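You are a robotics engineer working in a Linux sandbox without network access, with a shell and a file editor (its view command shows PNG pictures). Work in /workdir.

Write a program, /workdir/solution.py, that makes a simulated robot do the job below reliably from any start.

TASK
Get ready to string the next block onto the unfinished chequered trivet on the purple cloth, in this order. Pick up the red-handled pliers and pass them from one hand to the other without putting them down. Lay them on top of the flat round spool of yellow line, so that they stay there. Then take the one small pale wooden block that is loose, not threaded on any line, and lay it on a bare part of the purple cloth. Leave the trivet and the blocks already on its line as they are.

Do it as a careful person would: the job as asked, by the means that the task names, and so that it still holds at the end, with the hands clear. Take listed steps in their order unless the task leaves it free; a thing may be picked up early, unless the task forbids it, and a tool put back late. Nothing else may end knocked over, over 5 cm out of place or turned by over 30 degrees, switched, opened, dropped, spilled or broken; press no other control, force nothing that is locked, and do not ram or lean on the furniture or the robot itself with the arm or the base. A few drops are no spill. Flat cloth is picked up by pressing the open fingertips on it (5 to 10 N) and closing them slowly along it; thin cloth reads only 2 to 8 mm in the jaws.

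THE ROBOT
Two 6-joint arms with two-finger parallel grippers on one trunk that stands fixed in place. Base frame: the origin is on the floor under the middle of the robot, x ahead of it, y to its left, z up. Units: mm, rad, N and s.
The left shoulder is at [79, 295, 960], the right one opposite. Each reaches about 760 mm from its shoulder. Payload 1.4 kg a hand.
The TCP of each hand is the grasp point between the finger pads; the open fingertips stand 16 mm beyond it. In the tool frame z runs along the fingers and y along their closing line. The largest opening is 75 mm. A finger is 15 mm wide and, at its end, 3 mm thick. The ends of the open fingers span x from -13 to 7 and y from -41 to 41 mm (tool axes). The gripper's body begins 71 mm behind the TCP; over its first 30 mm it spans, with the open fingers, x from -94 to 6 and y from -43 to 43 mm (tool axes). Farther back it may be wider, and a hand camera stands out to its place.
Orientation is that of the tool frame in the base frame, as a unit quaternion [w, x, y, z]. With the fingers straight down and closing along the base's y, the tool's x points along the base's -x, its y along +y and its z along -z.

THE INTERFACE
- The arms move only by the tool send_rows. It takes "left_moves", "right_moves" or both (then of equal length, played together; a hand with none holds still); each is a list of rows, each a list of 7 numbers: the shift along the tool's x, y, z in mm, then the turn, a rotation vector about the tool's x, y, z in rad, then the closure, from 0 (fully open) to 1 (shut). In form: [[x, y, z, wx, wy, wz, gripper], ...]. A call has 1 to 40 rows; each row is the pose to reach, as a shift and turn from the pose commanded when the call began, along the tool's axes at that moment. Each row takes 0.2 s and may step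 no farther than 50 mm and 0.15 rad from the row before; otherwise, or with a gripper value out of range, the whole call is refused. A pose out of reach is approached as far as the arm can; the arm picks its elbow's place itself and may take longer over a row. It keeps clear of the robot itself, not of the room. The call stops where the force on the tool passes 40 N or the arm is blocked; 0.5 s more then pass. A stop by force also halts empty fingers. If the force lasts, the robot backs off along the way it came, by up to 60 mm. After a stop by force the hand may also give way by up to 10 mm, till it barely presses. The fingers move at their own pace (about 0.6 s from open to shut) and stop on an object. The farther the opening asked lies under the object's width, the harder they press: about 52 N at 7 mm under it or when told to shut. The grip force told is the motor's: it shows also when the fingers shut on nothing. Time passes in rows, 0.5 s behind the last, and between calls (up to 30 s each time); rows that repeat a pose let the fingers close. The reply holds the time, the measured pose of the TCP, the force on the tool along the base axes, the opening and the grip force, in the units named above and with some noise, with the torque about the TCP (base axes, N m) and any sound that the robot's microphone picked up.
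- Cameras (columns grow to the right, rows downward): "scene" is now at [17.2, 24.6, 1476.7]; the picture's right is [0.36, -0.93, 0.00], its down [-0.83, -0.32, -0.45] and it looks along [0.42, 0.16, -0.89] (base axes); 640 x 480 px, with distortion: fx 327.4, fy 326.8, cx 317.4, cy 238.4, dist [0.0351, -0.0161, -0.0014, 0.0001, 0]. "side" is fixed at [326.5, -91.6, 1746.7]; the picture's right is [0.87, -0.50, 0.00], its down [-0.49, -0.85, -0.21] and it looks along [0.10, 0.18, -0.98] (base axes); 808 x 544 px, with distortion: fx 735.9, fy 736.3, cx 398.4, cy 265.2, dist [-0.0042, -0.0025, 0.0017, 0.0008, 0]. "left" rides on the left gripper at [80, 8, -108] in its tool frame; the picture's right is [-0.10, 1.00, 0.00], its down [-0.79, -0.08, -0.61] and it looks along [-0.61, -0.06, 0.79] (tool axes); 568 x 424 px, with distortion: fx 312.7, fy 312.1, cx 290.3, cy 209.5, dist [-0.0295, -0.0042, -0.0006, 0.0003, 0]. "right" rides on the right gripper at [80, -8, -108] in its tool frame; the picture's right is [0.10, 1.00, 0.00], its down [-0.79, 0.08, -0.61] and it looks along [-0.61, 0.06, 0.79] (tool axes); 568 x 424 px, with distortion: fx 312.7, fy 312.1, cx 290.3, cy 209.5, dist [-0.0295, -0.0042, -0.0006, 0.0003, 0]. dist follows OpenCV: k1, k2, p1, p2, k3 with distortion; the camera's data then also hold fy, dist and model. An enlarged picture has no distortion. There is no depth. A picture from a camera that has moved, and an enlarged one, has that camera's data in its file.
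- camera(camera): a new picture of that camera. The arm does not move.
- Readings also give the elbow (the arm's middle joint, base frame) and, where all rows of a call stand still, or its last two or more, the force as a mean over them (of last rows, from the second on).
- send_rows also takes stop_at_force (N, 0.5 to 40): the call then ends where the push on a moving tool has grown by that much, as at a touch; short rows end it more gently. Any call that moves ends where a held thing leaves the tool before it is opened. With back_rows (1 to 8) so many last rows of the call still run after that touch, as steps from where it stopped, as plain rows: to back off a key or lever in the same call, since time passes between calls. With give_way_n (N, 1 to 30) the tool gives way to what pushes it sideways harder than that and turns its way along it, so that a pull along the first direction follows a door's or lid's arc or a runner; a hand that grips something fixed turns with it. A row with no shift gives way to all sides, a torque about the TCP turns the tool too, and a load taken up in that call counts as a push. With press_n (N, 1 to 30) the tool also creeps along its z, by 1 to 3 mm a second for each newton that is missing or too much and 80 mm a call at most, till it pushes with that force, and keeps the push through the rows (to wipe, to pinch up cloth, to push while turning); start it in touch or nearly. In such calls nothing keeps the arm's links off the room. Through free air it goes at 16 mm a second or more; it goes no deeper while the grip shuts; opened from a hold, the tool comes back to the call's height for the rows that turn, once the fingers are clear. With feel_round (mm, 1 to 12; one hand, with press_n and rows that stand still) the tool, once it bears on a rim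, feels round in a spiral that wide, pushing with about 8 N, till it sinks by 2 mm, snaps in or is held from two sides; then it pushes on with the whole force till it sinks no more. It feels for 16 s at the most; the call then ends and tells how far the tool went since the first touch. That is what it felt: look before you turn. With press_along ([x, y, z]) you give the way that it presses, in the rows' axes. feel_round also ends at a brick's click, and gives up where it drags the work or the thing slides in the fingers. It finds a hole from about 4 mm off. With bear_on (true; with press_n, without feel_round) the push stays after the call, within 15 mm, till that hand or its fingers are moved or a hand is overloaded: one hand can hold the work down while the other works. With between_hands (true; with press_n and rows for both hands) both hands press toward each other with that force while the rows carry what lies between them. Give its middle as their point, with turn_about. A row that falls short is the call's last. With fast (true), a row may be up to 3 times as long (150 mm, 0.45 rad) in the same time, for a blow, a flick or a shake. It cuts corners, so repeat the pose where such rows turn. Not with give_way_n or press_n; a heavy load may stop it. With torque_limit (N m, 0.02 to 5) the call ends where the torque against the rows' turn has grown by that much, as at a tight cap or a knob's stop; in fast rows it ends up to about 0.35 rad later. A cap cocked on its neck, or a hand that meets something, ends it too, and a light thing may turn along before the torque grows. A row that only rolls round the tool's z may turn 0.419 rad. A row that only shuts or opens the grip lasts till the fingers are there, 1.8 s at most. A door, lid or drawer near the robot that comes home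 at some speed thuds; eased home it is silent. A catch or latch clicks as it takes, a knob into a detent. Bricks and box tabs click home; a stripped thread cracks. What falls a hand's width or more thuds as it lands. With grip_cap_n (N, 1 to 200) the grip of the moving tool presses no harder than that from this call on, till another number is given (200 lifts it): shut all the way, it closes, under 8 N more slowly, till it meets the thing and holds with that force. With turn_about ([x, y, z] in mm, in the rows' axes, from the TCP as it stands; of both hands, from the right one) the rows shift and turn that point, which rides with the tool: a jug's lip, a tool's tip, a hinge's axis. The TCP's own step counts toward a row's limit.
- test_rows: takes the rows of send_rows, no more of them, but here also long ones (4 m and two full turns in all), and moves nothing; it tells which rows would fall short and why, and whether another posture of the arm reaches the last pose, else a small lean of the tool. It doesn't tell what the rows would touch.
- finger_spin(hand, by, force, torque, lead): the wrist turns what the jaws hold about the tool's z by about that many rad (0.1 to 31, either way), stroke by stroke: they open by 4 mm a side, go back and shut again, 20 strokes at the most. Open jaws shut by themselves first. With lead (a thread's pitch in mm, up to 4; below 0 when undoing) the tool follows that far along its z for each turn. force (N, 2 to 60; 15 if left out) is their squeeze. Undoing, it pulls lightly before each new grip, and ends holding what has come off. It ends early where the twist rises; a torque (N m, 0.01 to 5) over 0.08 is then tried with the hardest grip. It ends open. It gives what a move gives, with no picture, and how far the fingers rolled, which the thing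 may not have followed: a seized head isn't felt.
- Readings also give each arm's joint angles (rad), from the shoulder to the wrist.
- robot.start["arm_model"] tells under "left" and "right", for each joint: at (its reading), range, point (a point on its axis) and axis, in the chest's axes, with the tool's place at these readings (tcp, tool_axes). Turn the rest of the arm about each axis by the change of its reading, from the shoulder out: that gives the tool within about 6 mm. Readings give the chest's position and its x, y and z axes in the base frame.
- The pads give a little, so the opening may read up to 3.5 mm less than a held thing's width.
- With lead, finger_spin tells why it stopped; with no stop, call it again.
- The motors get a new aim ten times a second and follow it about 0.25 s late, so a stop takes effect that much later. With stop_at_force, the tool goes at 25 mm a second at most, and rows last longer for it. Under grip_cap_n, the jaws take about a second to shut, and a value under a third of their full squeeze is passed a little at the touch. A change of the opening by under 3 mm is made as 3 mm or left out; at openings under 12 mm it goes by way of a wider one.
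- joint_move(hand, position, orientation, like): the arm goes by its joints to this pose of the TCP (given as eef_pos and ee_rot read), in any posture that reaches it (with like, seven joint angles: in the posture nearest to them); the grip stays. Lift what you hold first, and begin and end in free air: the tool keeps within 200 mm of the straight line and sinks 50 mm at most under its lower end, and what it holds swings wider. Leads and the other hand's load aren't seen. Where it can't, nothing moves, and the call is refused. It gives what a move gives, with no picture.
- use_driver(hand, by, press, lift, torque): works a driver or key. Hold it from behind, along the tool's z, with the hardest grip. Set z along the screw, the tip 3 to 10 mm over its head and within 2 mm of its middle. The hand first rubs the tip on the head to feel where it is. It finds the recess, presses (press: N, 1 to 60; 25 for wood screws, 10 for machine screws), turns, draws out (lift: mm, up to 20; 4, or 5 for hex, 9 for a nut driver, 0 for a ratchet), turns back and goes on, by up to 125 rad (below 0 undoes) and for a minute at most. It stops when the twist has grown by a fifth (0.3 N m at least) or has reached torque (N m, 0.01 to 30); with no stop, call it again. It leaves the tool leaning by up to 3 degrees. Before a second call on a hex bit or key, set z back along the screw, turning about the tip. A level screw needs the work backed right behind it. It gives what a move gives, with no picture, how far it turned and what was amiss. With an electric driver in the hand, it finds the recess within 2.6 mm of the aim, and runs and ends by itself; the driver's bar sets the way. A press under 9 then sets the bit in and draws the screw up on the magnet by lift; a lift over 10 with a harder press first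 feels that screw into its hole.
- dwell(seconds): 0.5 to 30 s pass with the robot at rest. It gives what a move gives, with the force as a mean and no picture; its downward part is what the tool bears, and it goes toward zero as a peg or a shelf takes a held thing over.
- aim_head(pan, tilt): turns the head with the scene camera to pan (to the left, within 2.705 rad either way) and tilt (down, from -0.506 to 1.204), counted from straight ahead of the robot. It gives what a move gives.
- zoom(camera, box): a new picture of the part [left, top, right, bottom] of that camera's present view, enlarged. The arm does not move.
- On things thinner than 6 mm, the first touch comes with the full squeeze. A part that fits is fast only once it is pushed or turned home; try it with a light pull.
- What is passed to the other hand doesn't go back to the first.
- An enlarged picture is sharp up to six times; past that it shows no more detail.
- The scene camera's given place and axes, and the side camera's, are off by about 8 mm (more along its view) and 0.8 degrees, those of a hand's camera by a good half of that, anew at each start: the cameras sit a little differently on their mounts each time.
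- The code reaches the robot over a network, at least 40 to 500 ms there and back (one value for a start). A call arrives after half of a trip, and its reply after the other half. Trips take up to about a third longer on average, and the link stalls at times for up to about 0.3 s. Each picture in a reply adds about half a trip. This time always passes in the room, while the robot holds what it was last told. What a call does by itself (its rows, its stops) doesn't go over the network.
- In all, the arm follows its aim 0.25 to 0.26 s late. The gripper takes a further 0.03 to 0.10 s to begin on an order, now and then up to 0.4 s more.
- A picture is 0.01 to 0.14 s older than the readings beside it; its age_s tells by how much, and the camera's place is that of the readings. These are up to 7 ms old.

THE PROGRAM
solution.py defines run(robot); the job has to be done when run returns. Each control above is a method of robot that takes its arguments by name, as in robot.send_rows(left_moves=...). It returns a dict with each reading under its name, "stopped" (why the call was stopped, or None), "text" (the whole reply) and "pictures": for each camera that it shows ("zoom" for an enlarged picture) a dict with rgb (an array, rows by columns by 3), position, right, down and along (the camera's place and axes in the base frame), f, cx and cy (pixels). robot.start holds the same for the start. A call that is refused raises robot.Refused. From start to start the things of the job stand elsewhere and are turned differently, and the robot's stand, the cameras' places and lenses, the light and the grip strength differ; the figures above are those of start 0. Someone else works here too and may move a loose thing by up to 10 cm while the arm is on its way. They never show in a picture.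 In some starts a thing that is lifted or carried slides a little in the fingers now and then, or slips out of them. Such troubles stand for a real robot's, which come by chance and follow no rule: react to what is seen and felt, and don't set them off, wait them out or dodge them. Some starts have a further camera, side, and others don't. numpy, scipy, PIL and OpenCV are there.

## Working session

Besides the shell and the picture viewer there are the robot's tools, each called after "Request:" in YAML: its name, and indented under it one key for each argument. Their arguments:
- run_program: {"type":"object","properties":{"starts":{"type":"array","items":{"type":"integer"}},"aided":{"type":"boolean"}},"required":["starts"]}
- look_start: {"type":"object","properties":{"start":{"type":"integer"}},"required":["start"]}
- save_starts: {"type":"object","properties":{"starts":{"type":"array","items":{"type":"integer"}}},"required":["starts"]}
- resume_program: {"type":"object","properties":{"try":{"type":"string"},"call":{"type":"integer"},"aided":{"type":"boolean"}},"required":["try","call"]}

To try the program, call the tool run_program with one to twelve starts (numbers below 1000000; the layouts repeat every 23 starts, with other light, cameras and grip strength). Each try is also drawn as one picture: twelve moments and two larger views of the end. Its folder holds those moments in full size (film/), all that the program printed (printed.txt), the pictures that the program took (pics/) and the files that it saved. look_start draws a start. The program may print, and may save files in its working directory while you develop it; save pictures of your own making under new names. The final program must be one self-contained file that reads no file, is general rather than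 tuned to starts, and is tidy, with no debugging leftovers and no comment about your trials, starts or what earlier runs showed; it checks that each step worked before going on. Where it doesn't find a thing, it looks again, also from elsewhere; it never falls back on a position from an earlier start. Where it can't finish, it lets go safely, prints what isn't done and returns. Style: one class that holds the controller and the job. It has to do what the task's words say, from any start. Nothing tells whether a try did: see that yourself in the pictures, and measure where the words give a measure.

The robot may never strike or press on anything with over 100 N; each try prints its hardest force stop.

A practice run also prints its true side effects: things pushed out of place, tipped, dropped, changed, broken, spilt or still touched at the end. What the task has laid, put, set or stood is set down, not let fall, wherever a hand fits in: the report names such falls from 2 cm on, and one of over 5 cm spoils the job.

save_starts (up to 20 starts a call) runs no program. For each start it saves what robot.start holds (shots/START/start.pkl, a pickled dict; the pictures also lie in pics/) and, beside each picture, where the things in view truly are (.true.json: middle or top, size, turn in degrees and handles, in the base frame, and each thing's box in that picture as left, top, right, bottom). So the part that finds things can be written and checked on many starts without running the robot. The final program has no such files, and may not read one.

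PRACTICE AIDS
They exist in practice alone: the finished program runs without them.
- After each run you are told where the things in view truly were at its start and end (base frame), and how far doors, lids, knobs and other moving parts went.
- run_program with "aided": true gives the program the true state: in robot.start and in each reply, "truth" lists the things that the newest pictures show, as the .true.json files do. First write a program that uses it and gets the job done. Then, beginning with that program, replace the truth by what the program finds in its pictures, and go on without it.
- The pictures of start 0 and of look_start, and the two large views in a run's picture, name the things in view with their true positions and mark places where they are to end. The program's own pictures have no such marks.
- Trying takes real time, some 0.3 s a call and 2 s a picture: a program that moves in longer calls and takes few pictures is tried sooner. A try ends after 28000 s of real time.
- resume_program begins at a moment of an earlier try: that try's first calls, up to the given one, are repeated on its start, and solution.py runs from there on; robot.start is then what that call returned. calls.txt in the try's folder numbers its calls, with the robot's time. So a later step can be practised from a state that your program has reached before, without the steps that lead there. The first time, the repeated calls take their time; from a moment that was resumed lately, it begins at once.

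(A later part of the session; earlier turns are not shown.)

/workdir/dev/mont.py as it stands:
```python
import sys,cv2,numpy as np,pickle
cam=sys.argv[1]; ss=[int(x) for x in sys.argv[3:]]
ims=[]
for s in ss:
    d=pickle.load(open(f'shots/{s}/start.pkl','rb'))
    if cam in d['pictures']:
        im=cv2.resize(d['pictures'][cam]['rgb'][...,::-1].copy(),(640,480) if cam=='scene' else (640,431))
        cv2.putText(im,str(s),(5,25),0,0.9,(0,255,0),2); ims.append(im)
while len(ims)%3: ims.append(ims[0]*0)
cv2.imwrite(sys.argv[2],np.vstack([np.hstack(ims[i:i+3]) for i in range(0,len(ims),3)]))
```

View /workdir/dev/m1.png

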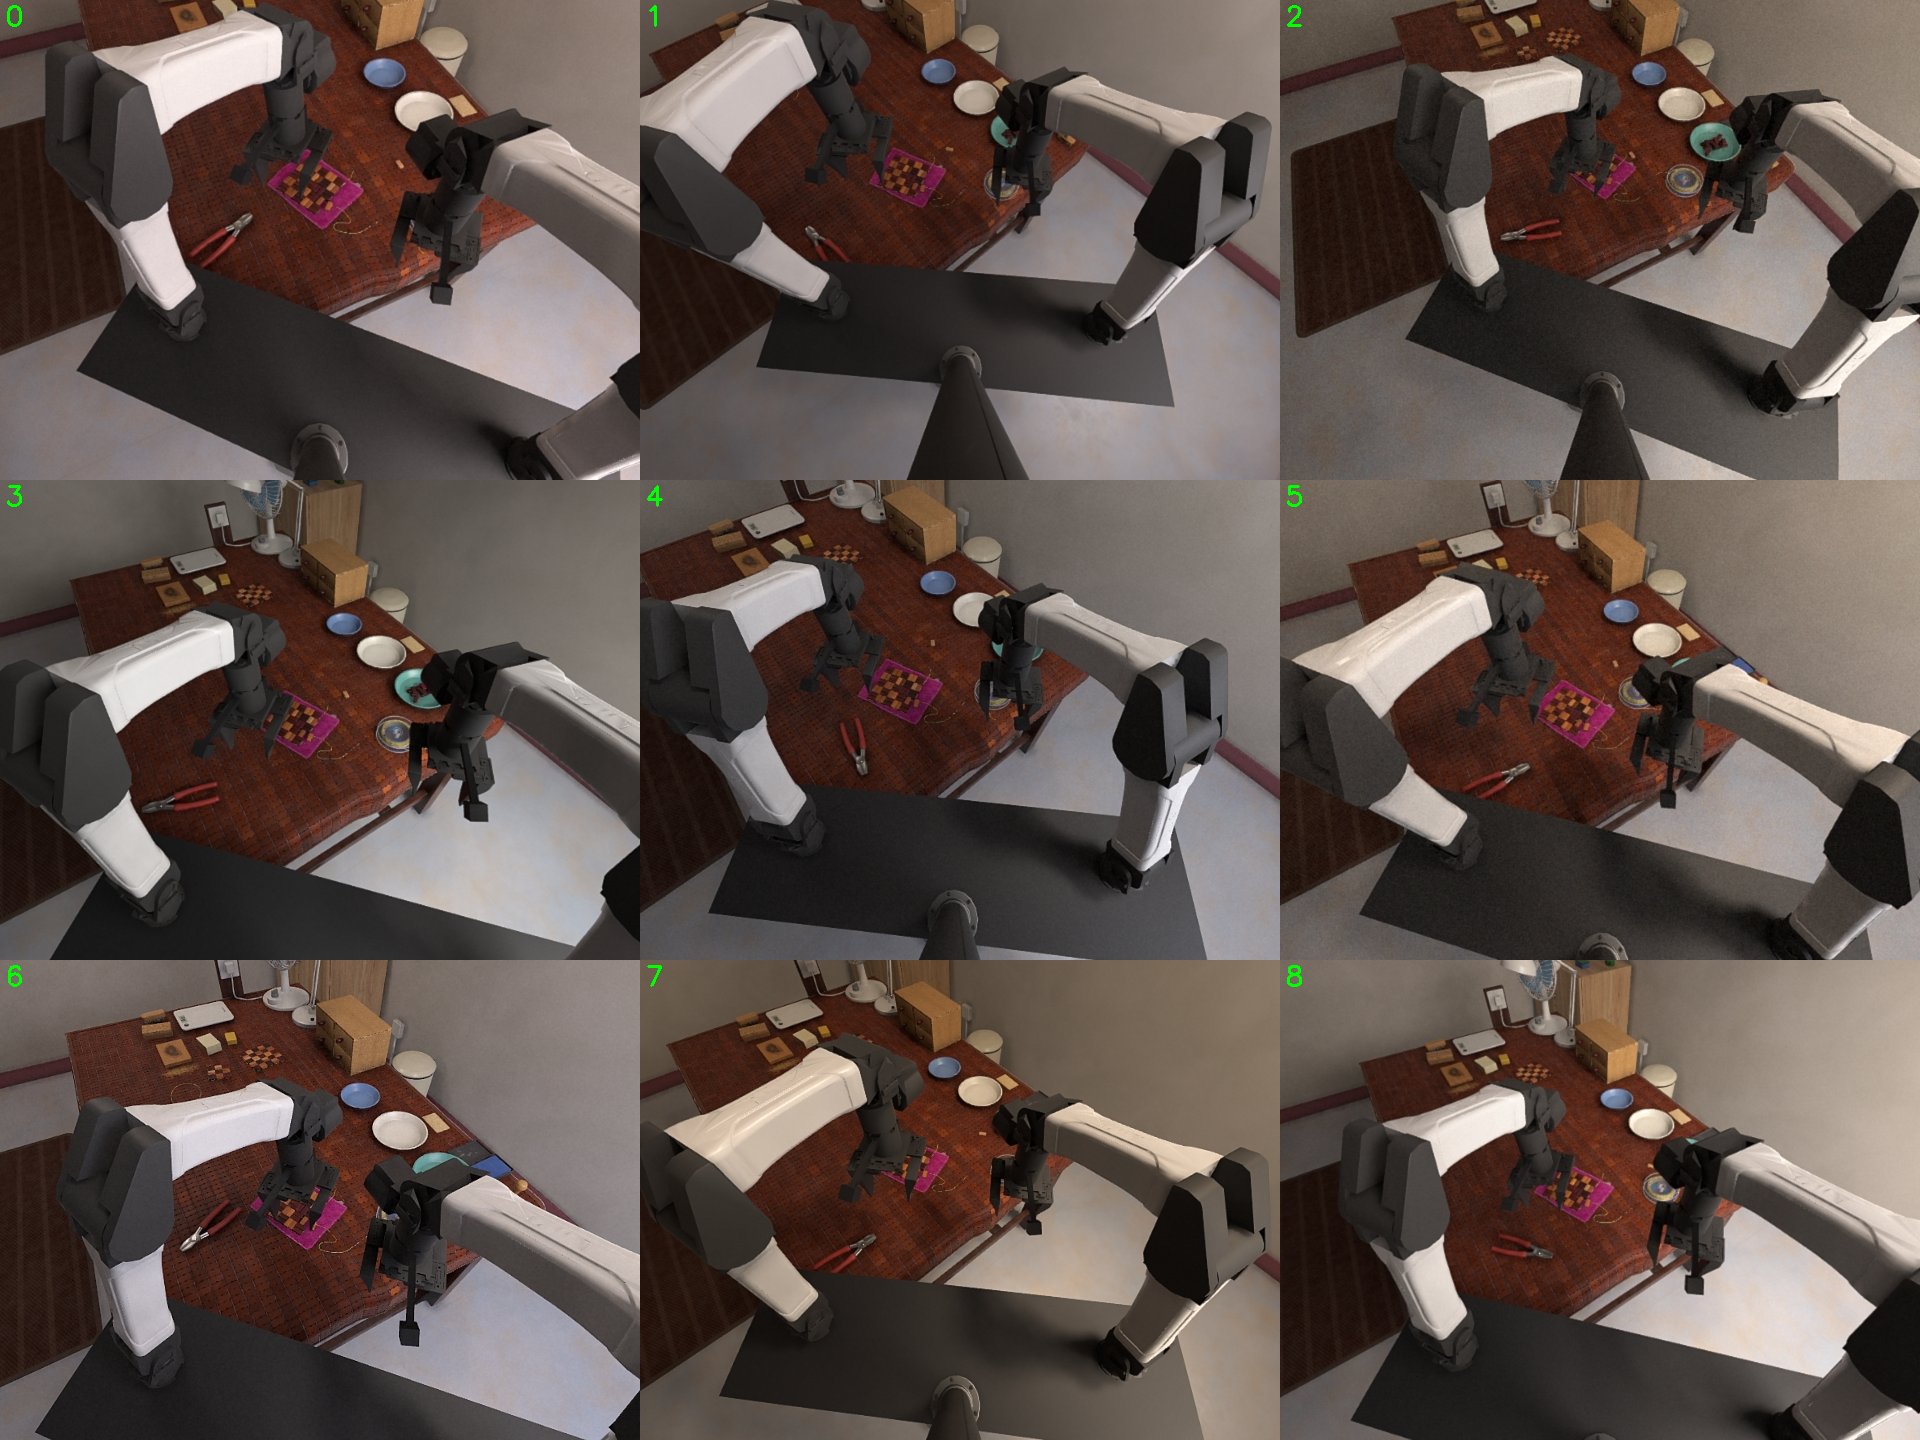

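View /workdir/dev/m2.png

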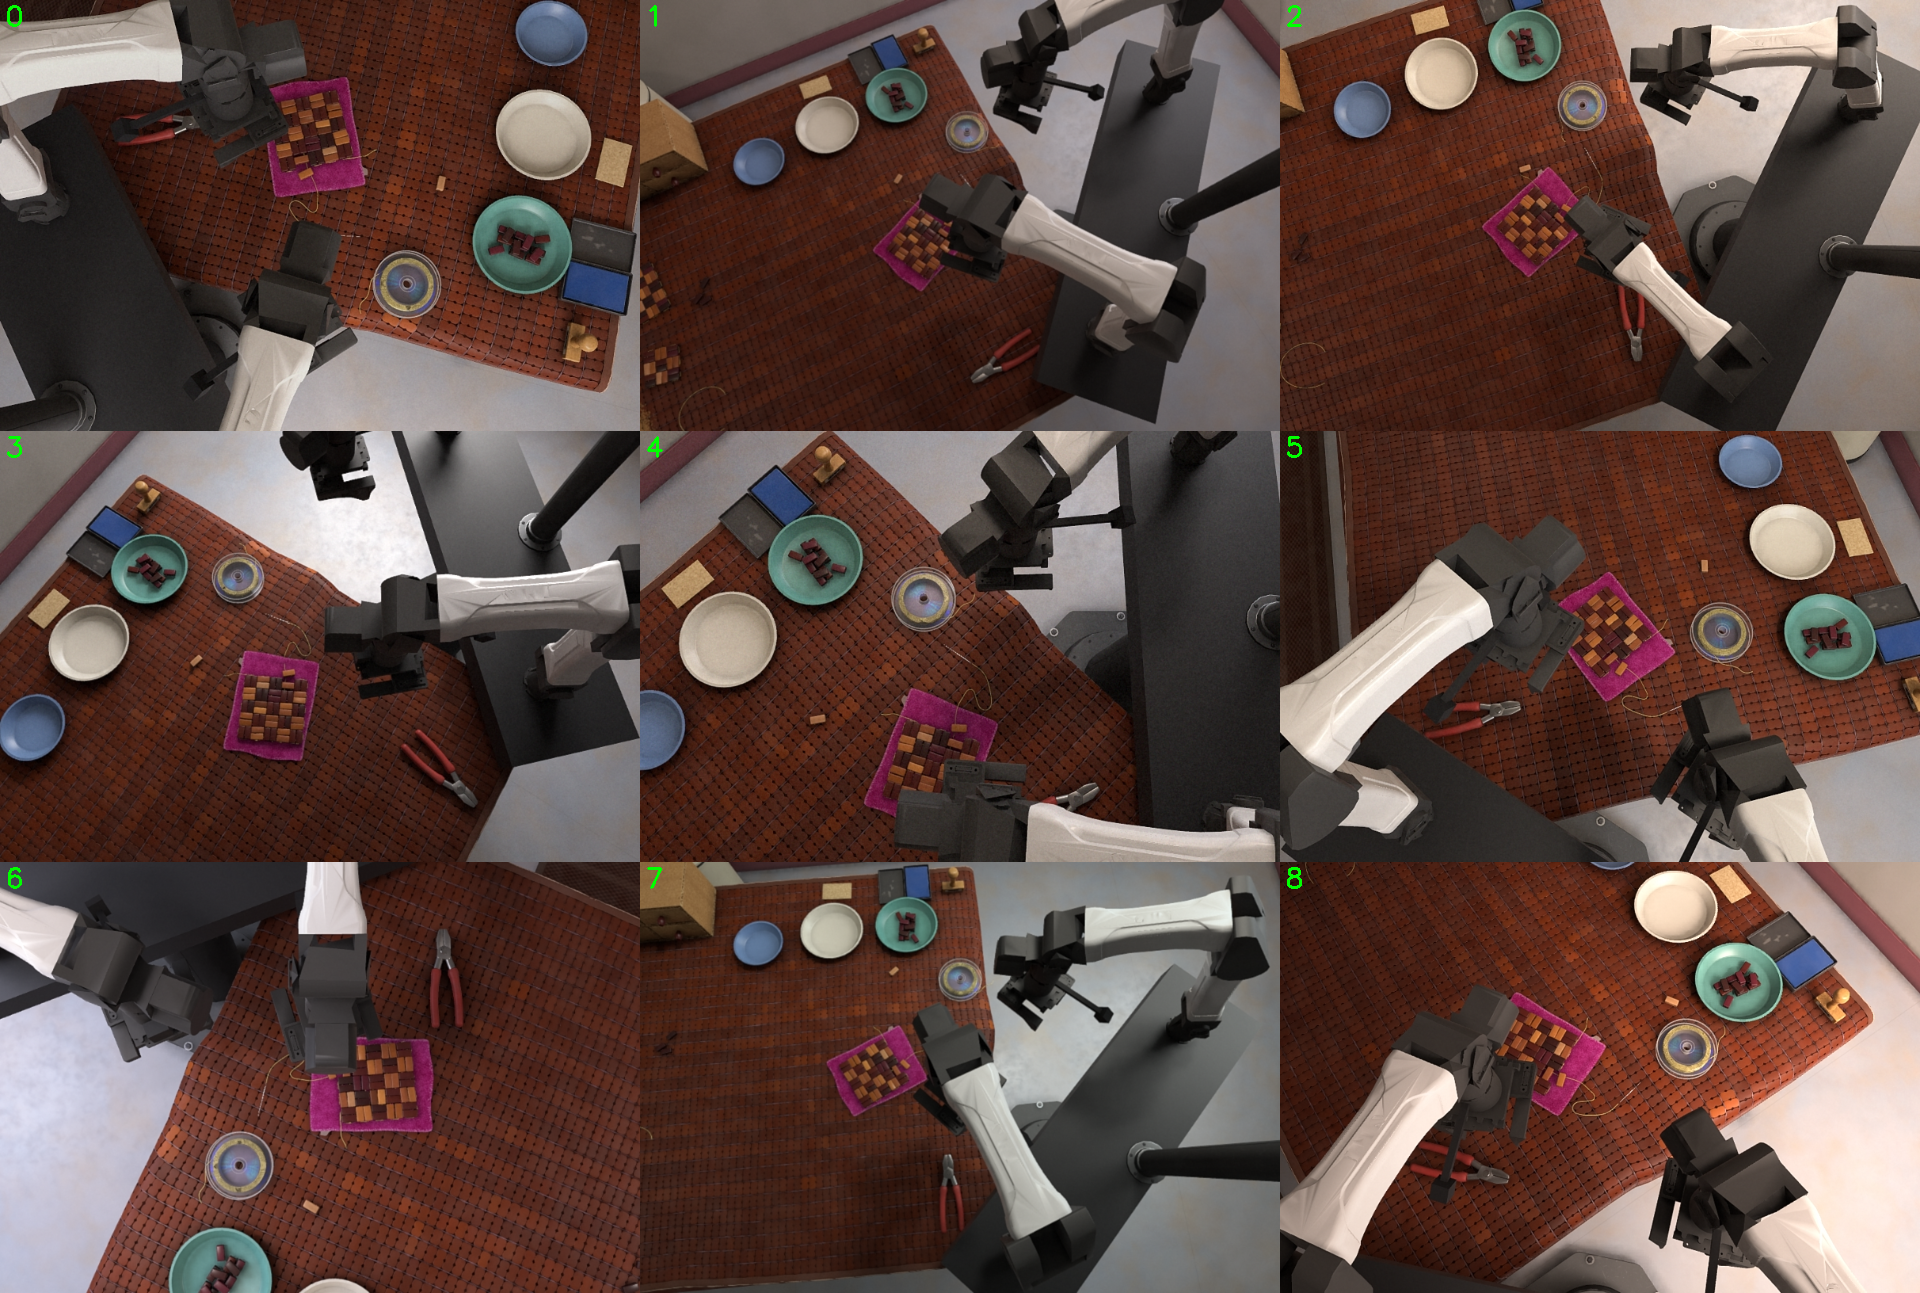

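```bash
cd /workdir; python3 dev/mont.py scene dev/m1.png 9 10 11 14 15 18 22 37 38;  python3 dev/mont.py side dev/m2.png 9 10 11 14 15 18 22 37 38
```

```text
(no output)
```

View /workdir/dev/m1.png

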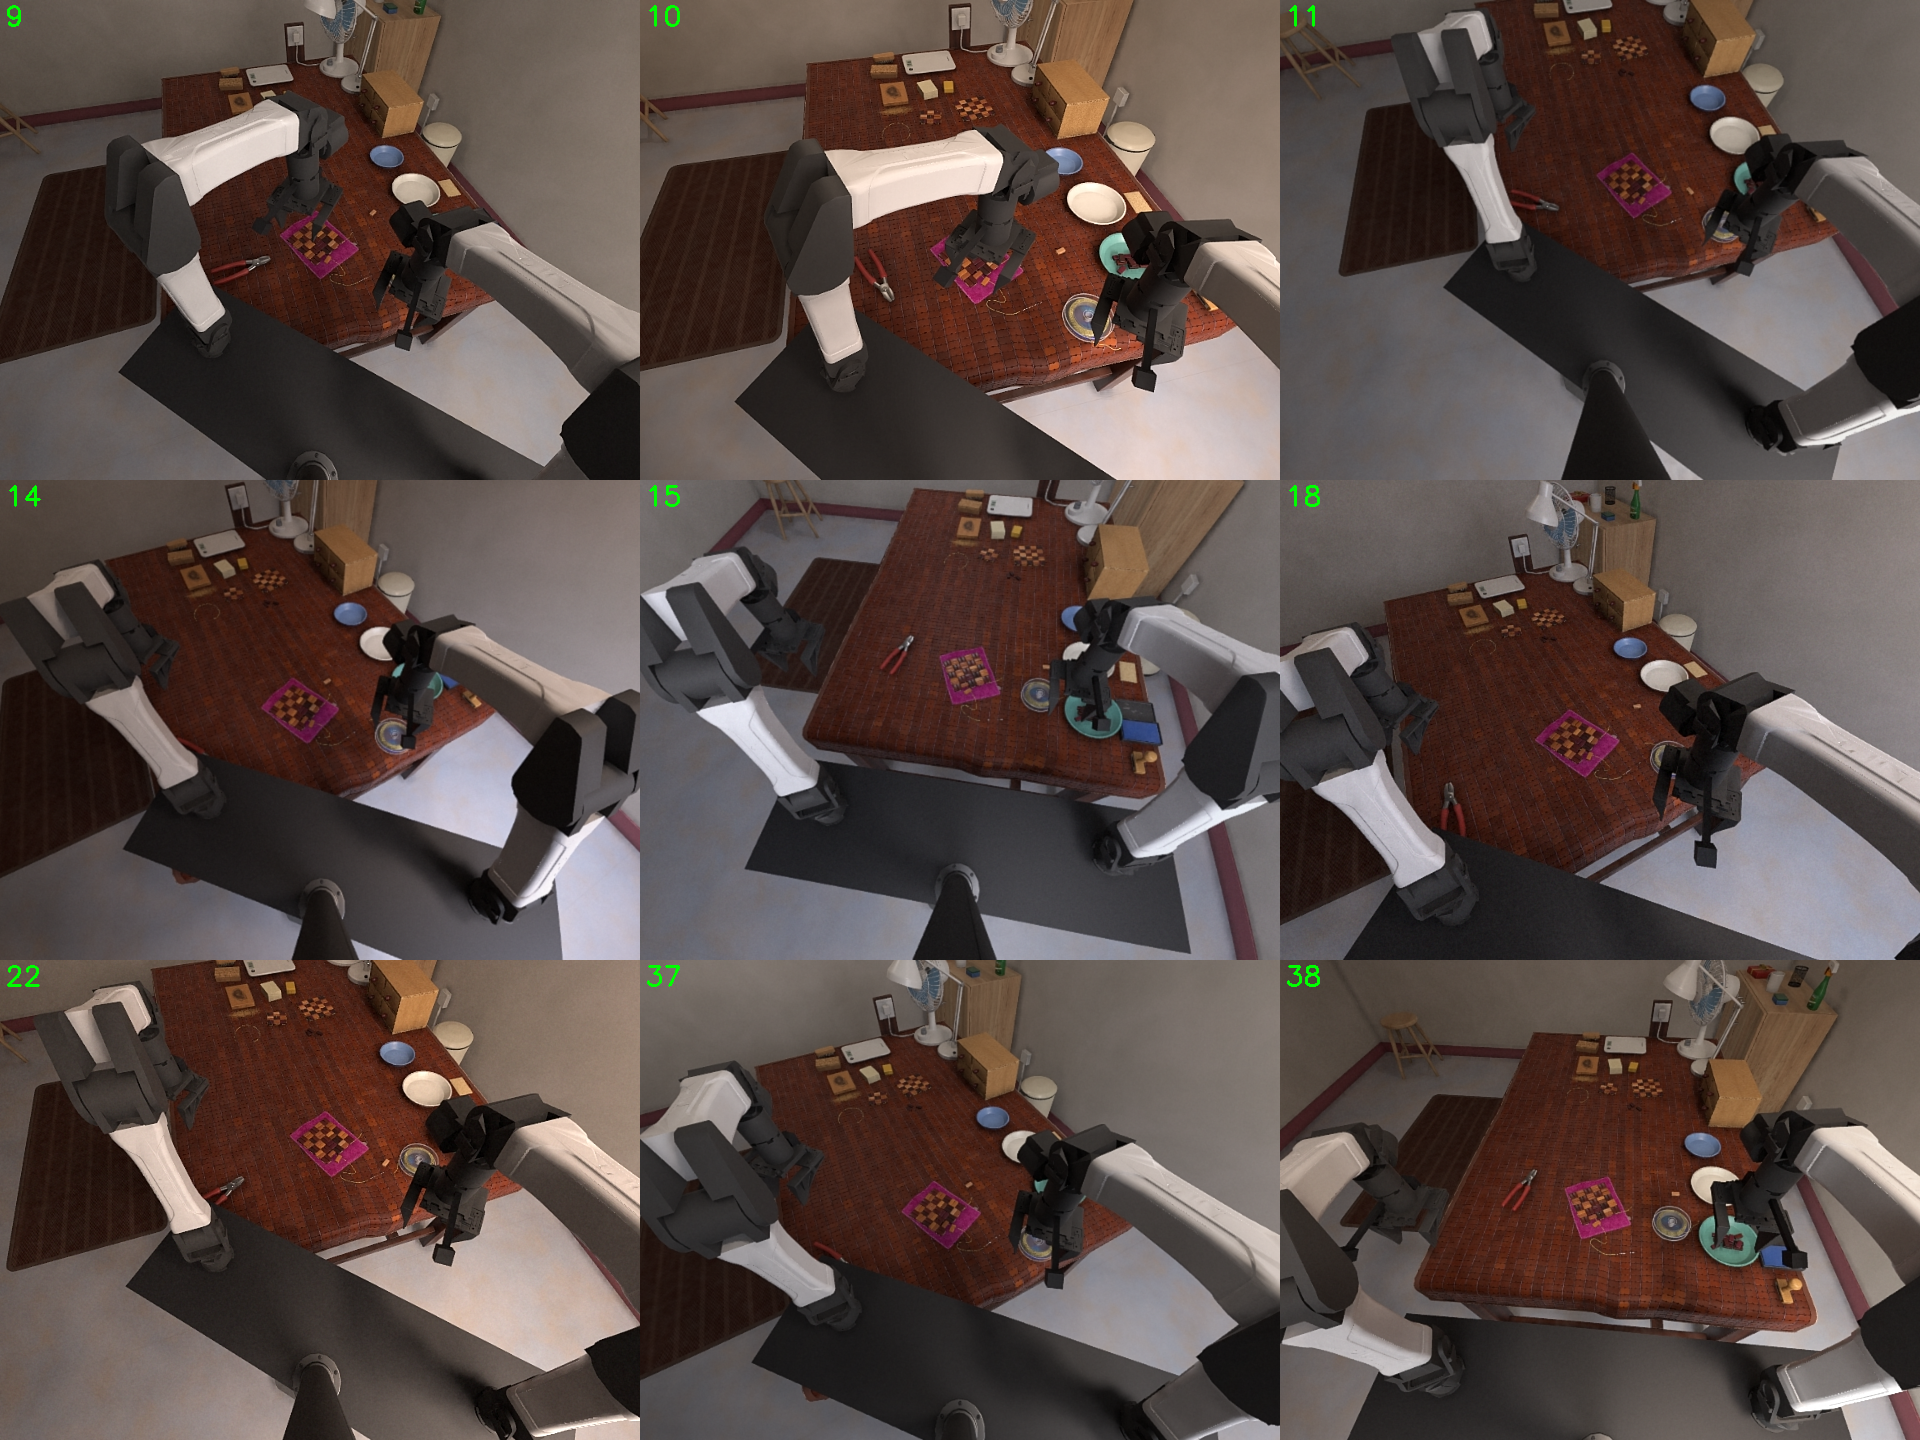

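View /workdir/dev/m2.png

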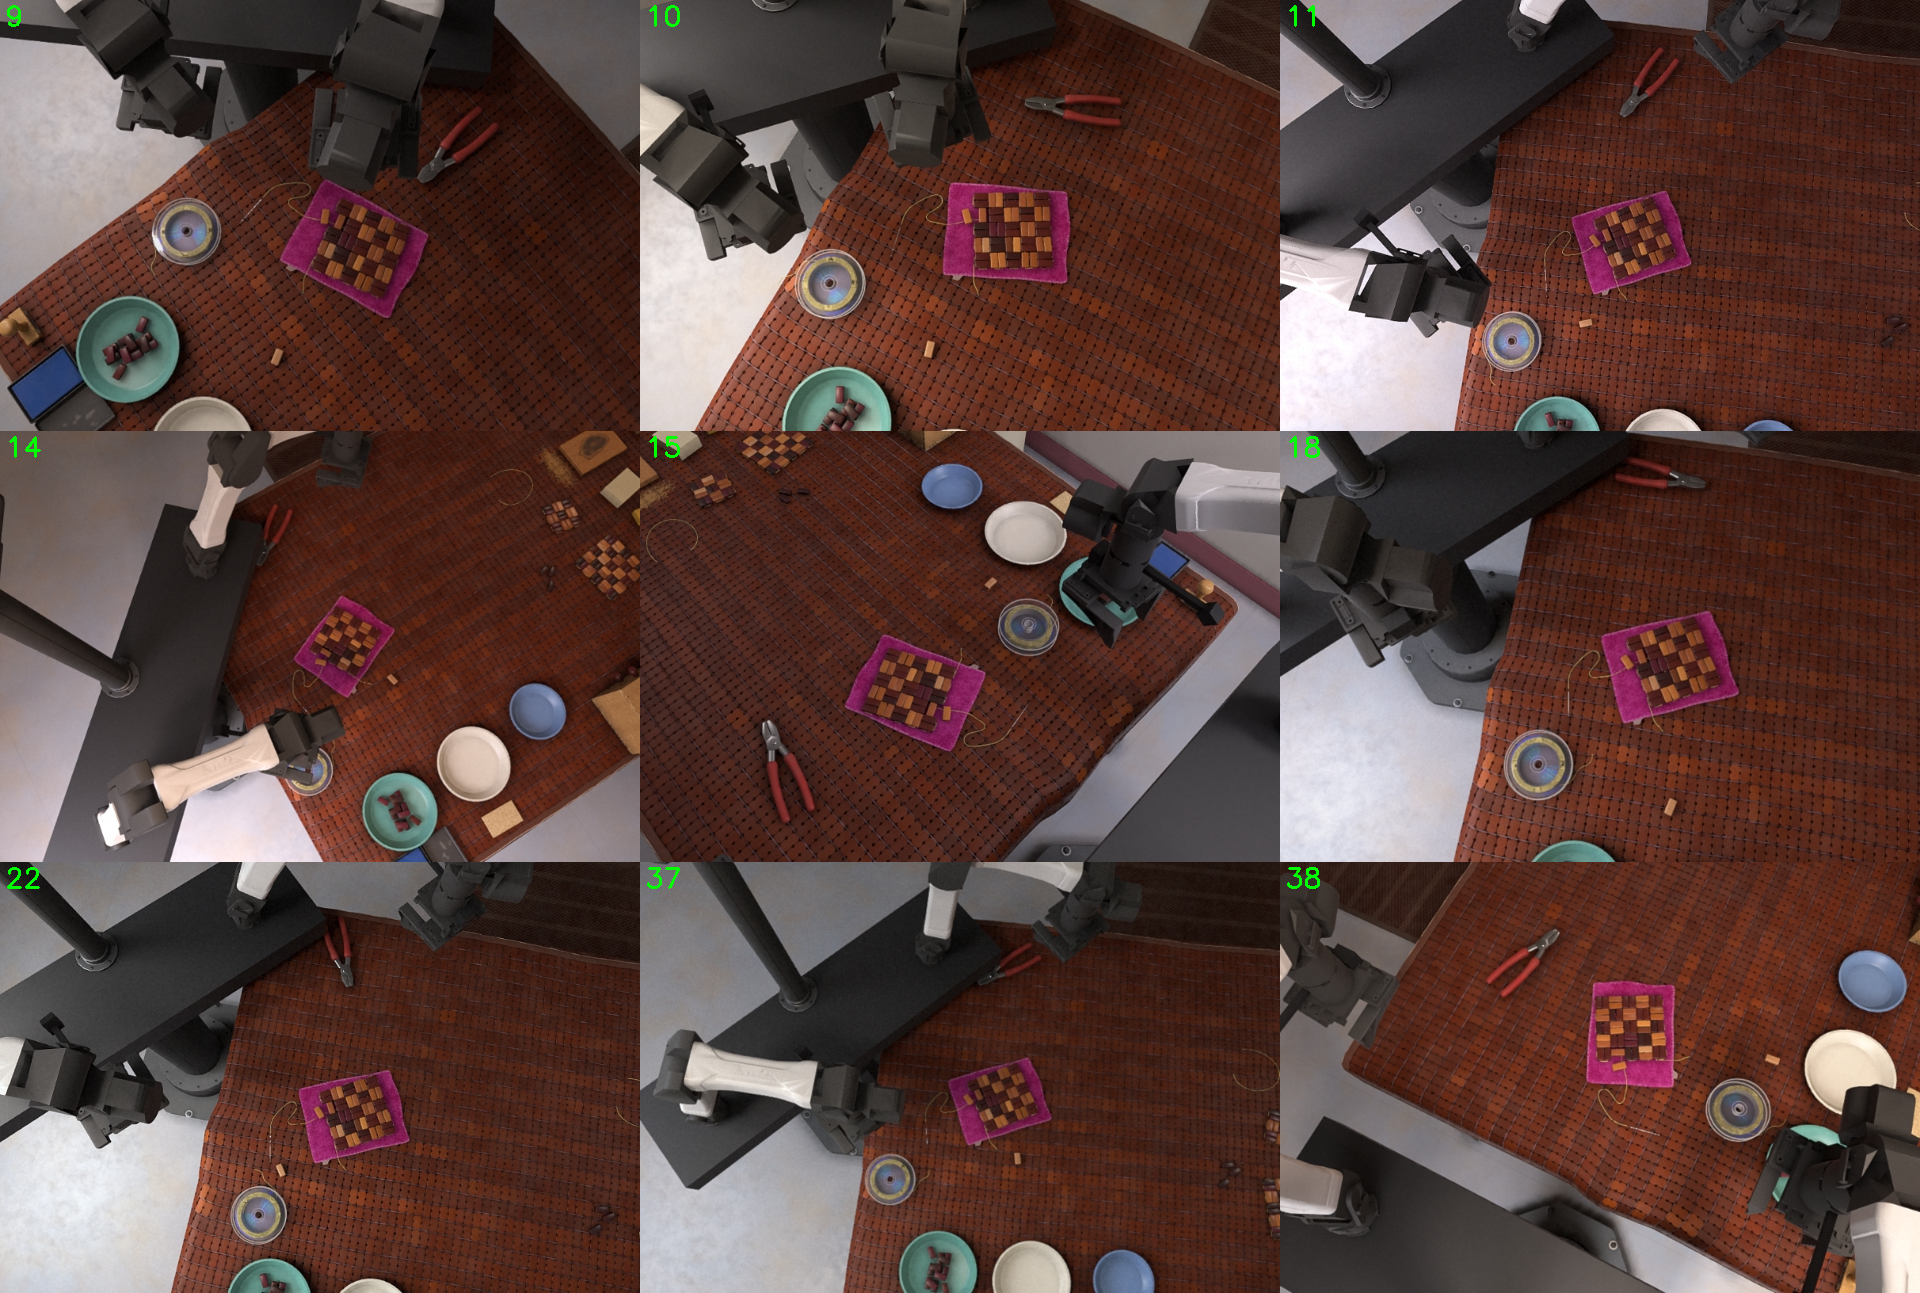

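```bash
cd /workdir; cat > dev/exp1.py <<'E'
import numpy as np, cv2, os, sys, pickle, time
from scipy.spatial.transform import Rotation as Rot
def quat(q): return Rot.from_quat([q[1],q[2],q[3],q[0]]).as_matrix()
def project(p,X):
    d=np.asarray(X,float)-p['position']
    return np.array([p['cx']+p['f']*(d@p['right'])/(d@p['along']), p['cy']+p['f']*(d@p['down'])/(d@p['along'])])
def down(yaw=0,tilt=0):
    return Rot.from_euler('z',yaw).as_matrix()@Rot.from_euler('y',-tilt).as_matrix()@np.diag([-1.,1,-1])
class C:
    def __init__(s,robot):
        s.r=robot; s.st=robot.start; s.g={'left':0,'right':0}
    def pose(s,h): return np.array(s.st[h+'_eef_pos']),quat(s.st[h+'_ee_rot'])
    def move(s,h,p,R,**kw):
        p0,R0=s.pose(h)
        d=R0.T@(np.array(p,float)-p0); w=Rot.from_matrix(R0.T@R).as_rotvec()
        n=int(max(np.linalg.norm(d)/30,np.linalg.norm(w)/0.12))+1
        rows=[[*(d*k/n),*(w*k/n),s.g[h]] for k in range(1,n+1)]
        s.st=s.r.send_rows(**{h+'_moves':rows},**kw)
        p1,R1=s.pose(h)
        print(h,'t',s.st['time'],'err',np.round(p1-p,1),np.round(np.degrees(Rot.from_matrix(R1@R.T).as_rotvec()),1),s.st['stopped'],list(s.st.get('pictures',{})),s.st[h+'_contact_force'],s.st[h+'_joint angles'])
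def run(robot):
    print(os.getcwd(),os.listdir('.'),os.path.exists('/workdir/dev'),[a for a in dir(robot) if a[0]!='_'])
    c=C(robot)
    T={t['name']:t for t in robot.start['truth']} if isinstance(robot.start['truth'],list) else {t['name']:t for t in robot.start['truth']['things']}
    c.move('left',[250,560,980],down(0.8))
    print(c.st['text']); print(c.st.keys())
    c.move('right',[250,-450,980],down(-0.5))
    r=robot.camera(camera='side'); p=r['pictures']['side']
    print(r['text'])
    for n,half in (('pliers',75),('line spool',70),('microfibre cloth',90),('pale wooden block',68)):
        u=project(p,T[n]['centre'])
        z=robot.zoom(camera='side',box=[int(u[0]-half),int(u[1]-half*.67),int(u[0]+half),int(u[1]+half*.67)])
        print(z['text'],{k:(v.shape if k=='rgb' else v) for k,v in z['pictures']['zoom'].items()})
    r=robot.camera(camera='scene')
    # gripper shown sideways
    R=np.array([[0,0,-1.],[0,1,0],[1,0,0]]).T
    c.move('left',[450,200,1000],down(0,1.2))
    c.move('left',[520,150,1000],down(0,np.pi/2)@Rot.from_euler('z',np.pi/2).as_matrix())
    r=robot.camera(camera='side'); p=r['pictures']['side']
    u=project(p,[440,150,1000]); half=200
    robot.zoom(camera='side',box=[int(u[0]-half),int(u[1]-half*.67),int(u[0]+half),int(u[1]+half*.67)])
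    c.move('left',[520,150,1000],down(0,np.pi/2))
    robot.zoom(camera='side',box=[int(u[0]-half),int(u[1]-half*.67),int(u[0]+half),int(u[1]+half*.67)])
    print(robot.test_rows(left_moves=[[0,0,k*40,0,0,0,0] for k in range(1,10)]))
    for g in (0.5,0.8,1.0):
        c.st=robot.send_rows(left_moves=[[0,0,0,0,0,0,g]]); print(c.st['text'])
        robot.camera(camera='left')
    robot.zoom(camera='side',box=[int(u[0]-half),int(u[1]-half*.67),int(u[0]+half),int(u[1]+half*.67)])
E
cp dev/exp1.py solution.py
```

```text
(no output)
```

Request:
run_program:
  starts: [0]
  aided: true

```text
start 0: the program ran to its end; ended at 27 s after 22 calls; force stops 0; side effects: none; picture: runs/003_start0/film.png
truly, at the start (base frame, mm): pliers middle [269.0, 356.0, 768.0], turned -23.0 degrees; line spool middle [496.0, -91.0, 771.0], turned -9.0 degrees; pale wooden block middle [641.0, 28.0, 764.0], turned -134.0 degrees; microfibre cloth middle [491.0, 216.0, 761.0], its own corners [[456.0, 336.0, 762.0], [381.0, 153.0, 762.0], [527.0, 93.0, 762.0], [601.0, 282.0, 762.0]], 100% lying open; block pair middle [427.0, 191.0, 767.0], turned to -0.1 degrees (shut 0.0, open 16.0); block pair middle [434.0, 216.0, 767.0], turned to -0.1 degrees (shut 0.0, open 16.0); block pair middle [442.0, 241.0, 767.0], turned to -1.5 degrees (shut 0.0, open 16.0); inner strung block middle [452.0, 186.0, 766.0], turned -17.0 degrees; block pair middle [449.0, 265.0, 767.0], turned to 0.0 degrees (shut 0.0, open 16.0); outer strung block middle [446.0, 160.0, 766.0], turned -3.0 degrees; block pair middle [459.0, 208.0, 766.0], turned to -0.1 degrees (shut 0.0, open 16.0); block pair middle [466.0, 233.0, 766.0], turned to -0.8 degrees (shut 0.0, open 16.0);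 working line middle [424.0, 116.0, 762.0]; block pair middle [457.0, 290.0, 767.0], turned to 0.1 degrees (shut 0.0, open 16.0); spool line middle [440.0, -67.0, 764.0]; block pair middle [474.0, 258.0, 766.0], turned to 0.0 degrees (shut 0.0, open 16.0)
truly, at the end (base frame, mm): pliers middle [269.0, 356.0, 768.0], turned -23.0 degrees; line spool middle [496.0, -91.0, 771.0], turned -9.0 degrees; pale wooden block middle [641.0, 28.0, 764.0], turned -134.0 degrees; microfibre cloth middle [491.0, 216.0, 761.0], its own corners [[456.0, 336.0, 762.0], [381.0, 153.0, 762.0], [527.0, 93.0, 762.0], [601.0, 282.0, 762.0]], 100% lying open; block pair middle [526.0, 161.0, 767.0], turned to -0.1 degrees (shut 0.0, open 16.0); block pair middle [501.0, 169.0, 766.0], turned to -0.1 degrees (shut 0.0, open 16.0); line tail middle [547.0, 141.0, 764.0]; block pair middle [533.0, 186.0, 766.0], turned to -0.1 degrees (shut 0.0, open 16.0); block pair middle [508.0, 194.0, 766.0], turned to -0.1 degrees (shut 0.0, open 16.0); block pair middle [476.0, 176.0, 766.0], turned to -0.1 degrees (shut 0.0, open 16.0); block pair middle [484.0, 201.0, 766.0], turned to -0.1 degrees (shut 0.0, open 16.0); outer strung block middle [446.0, 160.0, 766.0], turned -3.0 degrees; inner strung block middle [452.0, 186.0, 766.0], turned -17.0 degrees; block pair middle [459.0, 208.0, 766.0], turned to -0.1 degrees (shut 0.0, open 16.0); block pair middle [466.0, 233.0, 766.0], turned to -0.8 degrees (shut 0.0, open 16.0); block pair middle [498.0, 250.0, 766.0], turned to 0.0 degrees (shut 0.0, open 16.0)
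truly, parts that move: block pair turns from 0 (shut) to 16 (open) degrees: -0.1 at the start, -0.1 to -0.1 on the way, -0.1 at the end; block pair turns from 0 (shut) to 16 (open) degrees: -0.1 at the start, -0.1 to -0.1 on the way, -0.1 at the end; block pair turns from 0 (shut) to 16 (open) degrees: -1.5 at the start, -1.5 to -1.5 on the way, -1.5 at the end; block pair turns from 0 (shut) to 16 (open) degrees: 0 at the start, 0 to 0 on the way, 0 at the end; block pair turns from 0 (shut) to 16 (open) degrees: -0.1 at the start, -0.1 to -0.1 on the way, -0.1 at the end; block pair turns from 0 (shut) to 16 (open) degrees: -0.8 at the start, -0.8 to -0.8 on the way, -0.8 at the end; block pair turns from 0 (shut) to 16 (open) degrees: 0.1 at the start, 0.1 to 0.1 on the way, 0.1 at the end; block pair turns from 0 (shut) to 16 (open) degrees: 0 at the start, 0 to 0 on the way, 0 at the end
 [2.76, -1.86, -1.67]
left_ft_torque: [0.01, -0.06, 0.01]
left_opening: 38.0
left_grip_force: 0.0
left_joint angles: [0.475, 0.229, 0.0, 2.356, -1.018, 2.04, -0.009]
left_elbow: [131.0, 263.0, 1217.2]
right_eef_pos: [248.2, -449.0, 978.3]
right_ee_rot: [0.002, 0.248, 0.969, -0.001]
right_contact_force: [-2.1, 1.4, -1.5]
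right_mean force: [-2.16, 1.93, -1.47]
right_ft_torque: [-0.04, -0.03, -0.04]
right_opening: 75.0
right_grip_force: 0.1
right_joint angles: [-0.644, 0.038, 0.0, 1.792, 1.306, 1.571, -0.143]
right_elbow: [84.1, -317.8, 1224.1]
left joints allow a turn about the tool's z of: [1.92, -1.92]
chest position: [0.0, 0.1, 959.9]
chest axes: [[1.0, 0.0, 0.0], [0.0, 1.0, 0.0], [0.0, 0.0, 1.0]]
head pan, tilt: [0.37, 1.101]
time: 24.7
left_eef_pos: [523.7, 146.7, 998.3]
left_ee_rot: [0.708, 0.004, 0.706, 0.0]
left_contact_force: [2.7, -1.3, -2.4]
left_mean force: [2.02, -1.33, -2.53]
left_ft_torque: [-0.01, -0.04, 0.0]
left_opening: 15.0
left_grip_force: 0.0
left_joint angles: [0.475, 0.227, 0.0, 2.356, -1.016, 2.039, -0.007]
left_elbow: [131.0, 264.0, 1217.1]
right_eef_pos: [248.2, -449.1, 978.3]
right_ee_rot: [0.002, 0.248, 0.969, -0.001]
right_contact_force: [-2.2, 1.8, -1.5]
right_mean force: [-1.77, 2.15, -1.78]
right_ft_torque: [-0.05, -0.05, -0.02]
right_opening: 75.0
right_grip_force: 0.0
right_joint angles: [-0.644, 0.038, 0.0, 1.792, 1.306, 1.571, -0.143]
right_elbow: [84.1, -317.8, 1224.1]
left joints allow a turn about the tool's z of: [1.92, -1.92]
chest position: [0.0, 0.1, 959.9]
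chest axes: [[1.0, 0.0, 0.0], [0.0, 1.0, 0.0], [0.0, 0.0, 1.0]]
head pan, tilt: [0.37, 1.101]
time: 26.3
left_eef_pos: [523.7, 146.7, 998.3]
left_ee_rot: [0.708, 0.004, 0.706, -0.001]
left_contact_force: [2.5, -1.7, -1.7]
left_mean force: [2.14, -1.79, -1.35]
left_ft_torque: [0.03, 0.01, -0.01]
left_opening: 0.0
left_grip_force: 40.3
left_joint angles: [0.475, 0.227, 0.0, 2.356, -1.016, 2.039, -0.007]
left_elbow: [131.0, 264.0, 1217.1]
right_eef_pos: [248.2, -449.1, 978.3]
right_ee_rot: [0.002, 0.248, 0.969, -0.001]
right_contact_force: [-2.0, 2.7, -1.4]
right_mean force: [-1.74, 1.96, -1.38]
right_ft_torque: [-0.08, 0.01, -0.01]
right_opening: 75.0
right_grip_force: 0.0
right_joint angles: [-0.644, 0.038, 0.0, 1.792, 1.306, 1.571, -0.143]
right_elbow: [84.1, -317.8, 1224.1]
left joints allow a turn about the tool's z of: [1.92, -1.92]
chest position: [0.0, 0.1, 959.9]
chest axes: [[1.0, 0.0, 0.0], [0.0, 1.0, 0.0], [0.0, 0.0, 1.0]]
head pan, tilt: [0.37, 1.101]
```

```bash
cd /workdir; ls -R runs/003_start0 | head -60; cat runs/003_start0/calls.txt | cut -c1-200; grep -v -E "^(left_|right_|chest|head|time)" runs/003_start0/printed.txt | cut -c1-900
```

```text
runs/003_start0:
calls.txt
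film
film.png
pics
printed.txt
solution.py

runs/003_start0/film:
00_0s.png
01_7s.png
02_7s.png
03_9s.png
04_9s.png
05_17s.png
06_17s.png
07_22s.png
08_22s.png
09_27s.png
10_27s.png
11_27s.png

runs/003_start0/pics:
000_left.json
000_left.png
000_right.json
000_right.png
000_scene.json
000_scene.png
000_side.json
000_side.png
004_side.json
004_side.png
005_zoom.json
005_zoom.png
006_zoom.json
006_zoom.png
007_zoom.json
007_zoom.png
008_zoom.json
008_zoom.png
009_scene.json
009_scene.png
013_side.json
013_side.png
014_zoom.json
014_zoom.png
016_zoom.json
016_zoom.png
020_left.json
020_left.png
022_left.json
022_left.png
024_left.json
024_left.png
025_zoom.json
025_zoom.png
1 3.2 s send_rows
2 6.8 s send_rows
3 7.1 s camera
4 7.5 s zoom
5 8.0 s zoom
6 8.4 s zoom
7 8.9 s zoom
8 9.3 s camera
9 13.0 s send_rows
10 16.6 s send_rows
11 16.9 s camera
12 17.3 s zoom
13 21.1 s send_rows
14 21.4 s zoom
15 21.8 s test_rows
16 23.0 s send_rows
17 23.3 s camera
18 24.7 s send_rows
19 25.0 s camera
20 26.3 s send_rows
21 26.6 s camera
22 27.0 s zoom
/workdir/runs/003_start0 ['.link', 'solution.py', 'printed.txt', 'pics'] True ['Refused', 'start']
left t 3.2 err [-0.6 -1.1  0.4] [ 0.4 -0.3 -0. ] None [] [-6.0, -8.0, -4.0] [-0.922, 0.349, 0.0, 1.41, 1.374, 1.573, -0.122]
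left joints allow a turn about the tool's z of: [1.92, -2.269]
dict_keys(['stopped', 'text', 'time', 'left_eef_pos', 'left_ee_rot', 'left_contact_force', 'left_ft_torque', 'left_opening', 'left_grip_force', 'left_joint angles', 'left_elbow', 'right_eef_pos', 'right_ee_rot', 'right_contact_force', 'right_ft_torque', 'right_opening', 'right_grip_force', 'right_joint angles', 'right_elbow', "left joints allow a turn about the tool's z of", 'chest position', 'chest axes', 'head pan, tilt', 'truth', 'pictures'])
right t 6.8 err [-2.1  1.4 -1.9] [-0.2 -0.2  0. ] None [] [-3.1, 2.3, -2.3] [-0.644, 0.038, 0.0, 1.792, 1.307, 1.571, -0.143]
taken
5.37 times; it has an f, cx and cy of its own {'position': array([ 326.5,  -91.6, 1746.7]), 'right': array([ 0.8678, -0.4969,  0.    ]), 'down': array([-0.4857, -0.8484, -0.2106]), 'along': array([ 0.1047,  0.1828, -0.9776]), 'f': 3949.7, 'cx': 1449.4, 'cy': 833.2, 'age_s': 0.089, 'rgb': (545, 808, 3)}
5.77 times; it has an f, cx and cy of its own {'position': array([ 326.5,  -91.6, 1746.7]), 'right': array([ 0.8678, -0.4969,  0.    ]), 'down': array([-0.4857, -0.8484, -0.2106]), 'along': array([ 0.1047,  0.1828, -0.9776]), 'f': 4248.5, 'cx': -234.1, 'cy': -259.6, 'age_s': 0.095, 'rgb': (545, 808, 3)}
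4.48 times; it has an f, cx and cy of its own {'position': array([ 326.5,  -91.6, 1746.7]), 'right': array([ 0.8678, -0.4969,  0.    ]), 'down': array([-0.4857, -0.8484, -0.2106]), 'along': array([ 0.1047,  0.1828, -0.9776]), 'f': 3300.5, 'cx': 437.3, 'cy': 699.8, 'age_s': 0.064, 'rgb': (545, 808, 3)}
5.94 times; it has an f, cx and cy of its own {'position': array([ 326.5,  -91.6, 1746.7]), 'right': array([ 0.8678, -0.4969,  0.    ]), 'down': array([-0.4857, -0.8484, -0.2106]), 'along': array([ 0.1047,  0.1828, -0.9776]), 'f': 4372.5, 'cx': -514.7, 'cy': 479.1, 'age_s': 0.08, 'rgb': (545, 808, 3)}
left t 13.0 err [1.  0.1 2.9] [-0.9  0.5  0.2] None [] [0.0, 0.5, 4.5] [0.372, -0.208, 0.0, 2.358, -0.176, 1.913, 0.159]
left t 16.6 err [-2.6  2.2 -2.6] [0.4 0.2 0.2] None [] [-3.4, 1.6, 3.7] [0.583, 0.414, 0.0, 2.337, -1.175, 2.157, -1.576]
left t 21.1 err [ 4.4 -3.6 -0.8] [ 0.5 -0.3 -0. ] None [] [3.9, -2.4, -0.7] [0.476, 0.229, 0.0, 2.351, -1.018, 2.047, -0.012]
{'stopped': None, 'text': 'left hand would fall short: row 8, 9 (row 8: the arm is stretched; short by 32.0 mm and 0.0 rad; no clear posture reaches the last pose from here)', 'left hand would fall short': 'row 8, 9 (row 8: the arm is stretched; short by 32.0 mm and 0.0 rad; no clear posture reaches the last pose from here)', 'truth': [{'name': 'pliers', 'centre': [269.0, 356.0, 768.0], 'size': [173.0, 40.0, 16.0], 'yaw': -23.0, 'tilt': 1, 'foot_top_z': [758.0, 777.0], 'handles': [[235.0, 379.0, 767.0]]}, {'name': 'line spool', 'centre': [496.0, -91.0, 771.0], 'size': [111.0, 111.0, 22.0], 'yaw': -9.0, 'tilt': 0, 'foot_top_z': [760.0, 782.0]}, {'name': 'pale wooden block', 'centre': [641.0, 28.0, 764.0], 'size': [25.0, 13.0, 8.0], 'yaw': -134.0, 'tilt': 0, 'foot_top_z': [760.0, 768.0]}, {'name': 'microfibre cloth',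 'centre': [491.0, 216.0, 761.0], 'corners': [[527.0, 93.0, 762.0], [601.0
left joints allow a turn about the tool's z of: [1.92, -1.92]
left joints allow a turn about the tool's z of: [1.92, -1.92]
left joints allow a turn about the tool's z of: [1.92, -1.92]
```

```bash
cd /workdir; cat > dev/cat.py <<'E'
import sys,cv2,numpy as np
# cat.py out ncol width files...
out=sys.argv[1]; n=int(sys.argv[2]); w=int(sys.argv[3]); fs=sys.argv[4:]
ims=[]
for f in fs:
    im=cv2.imread(f); im=cv2.resize(im,(w,int(im.shape[0]*w/im.shape[1])),interpolation=cv2.INTER_AREA)
    cv2.putText(im,'/'.join(f.split('/')[-3::2])[:-4],(4,16),0,0.5,(0,255,0),1); ims.append(im)
h=max(i.shape[0] for i in ims)
ims=[np.pad(i,((0,h-i.shape[0]),(0,0),(0,0))) for i in ims]
while len(ims)%n: ims.append(ims[0]*0)
cv2.imwrite(out,np.vstack([np.hstack(ims[i:i+n]) for i in range(0,len(ims),n)]))
E
P=runs/003_start0/pics; python3 dev/cat.py dev/m1.png 2 808 $P/005_zoom.png $P/006_zoom.png $P/007_zoom.png $P/008_zoom.png; python3 dev/cat.py dev/m2.png 3 640 $P/014_zoom.png $P/016_zoom.png $P/025_zoom.png $P/020_left.png $P/022_left.png $P/024_left.png
```

```text
(no output)
```

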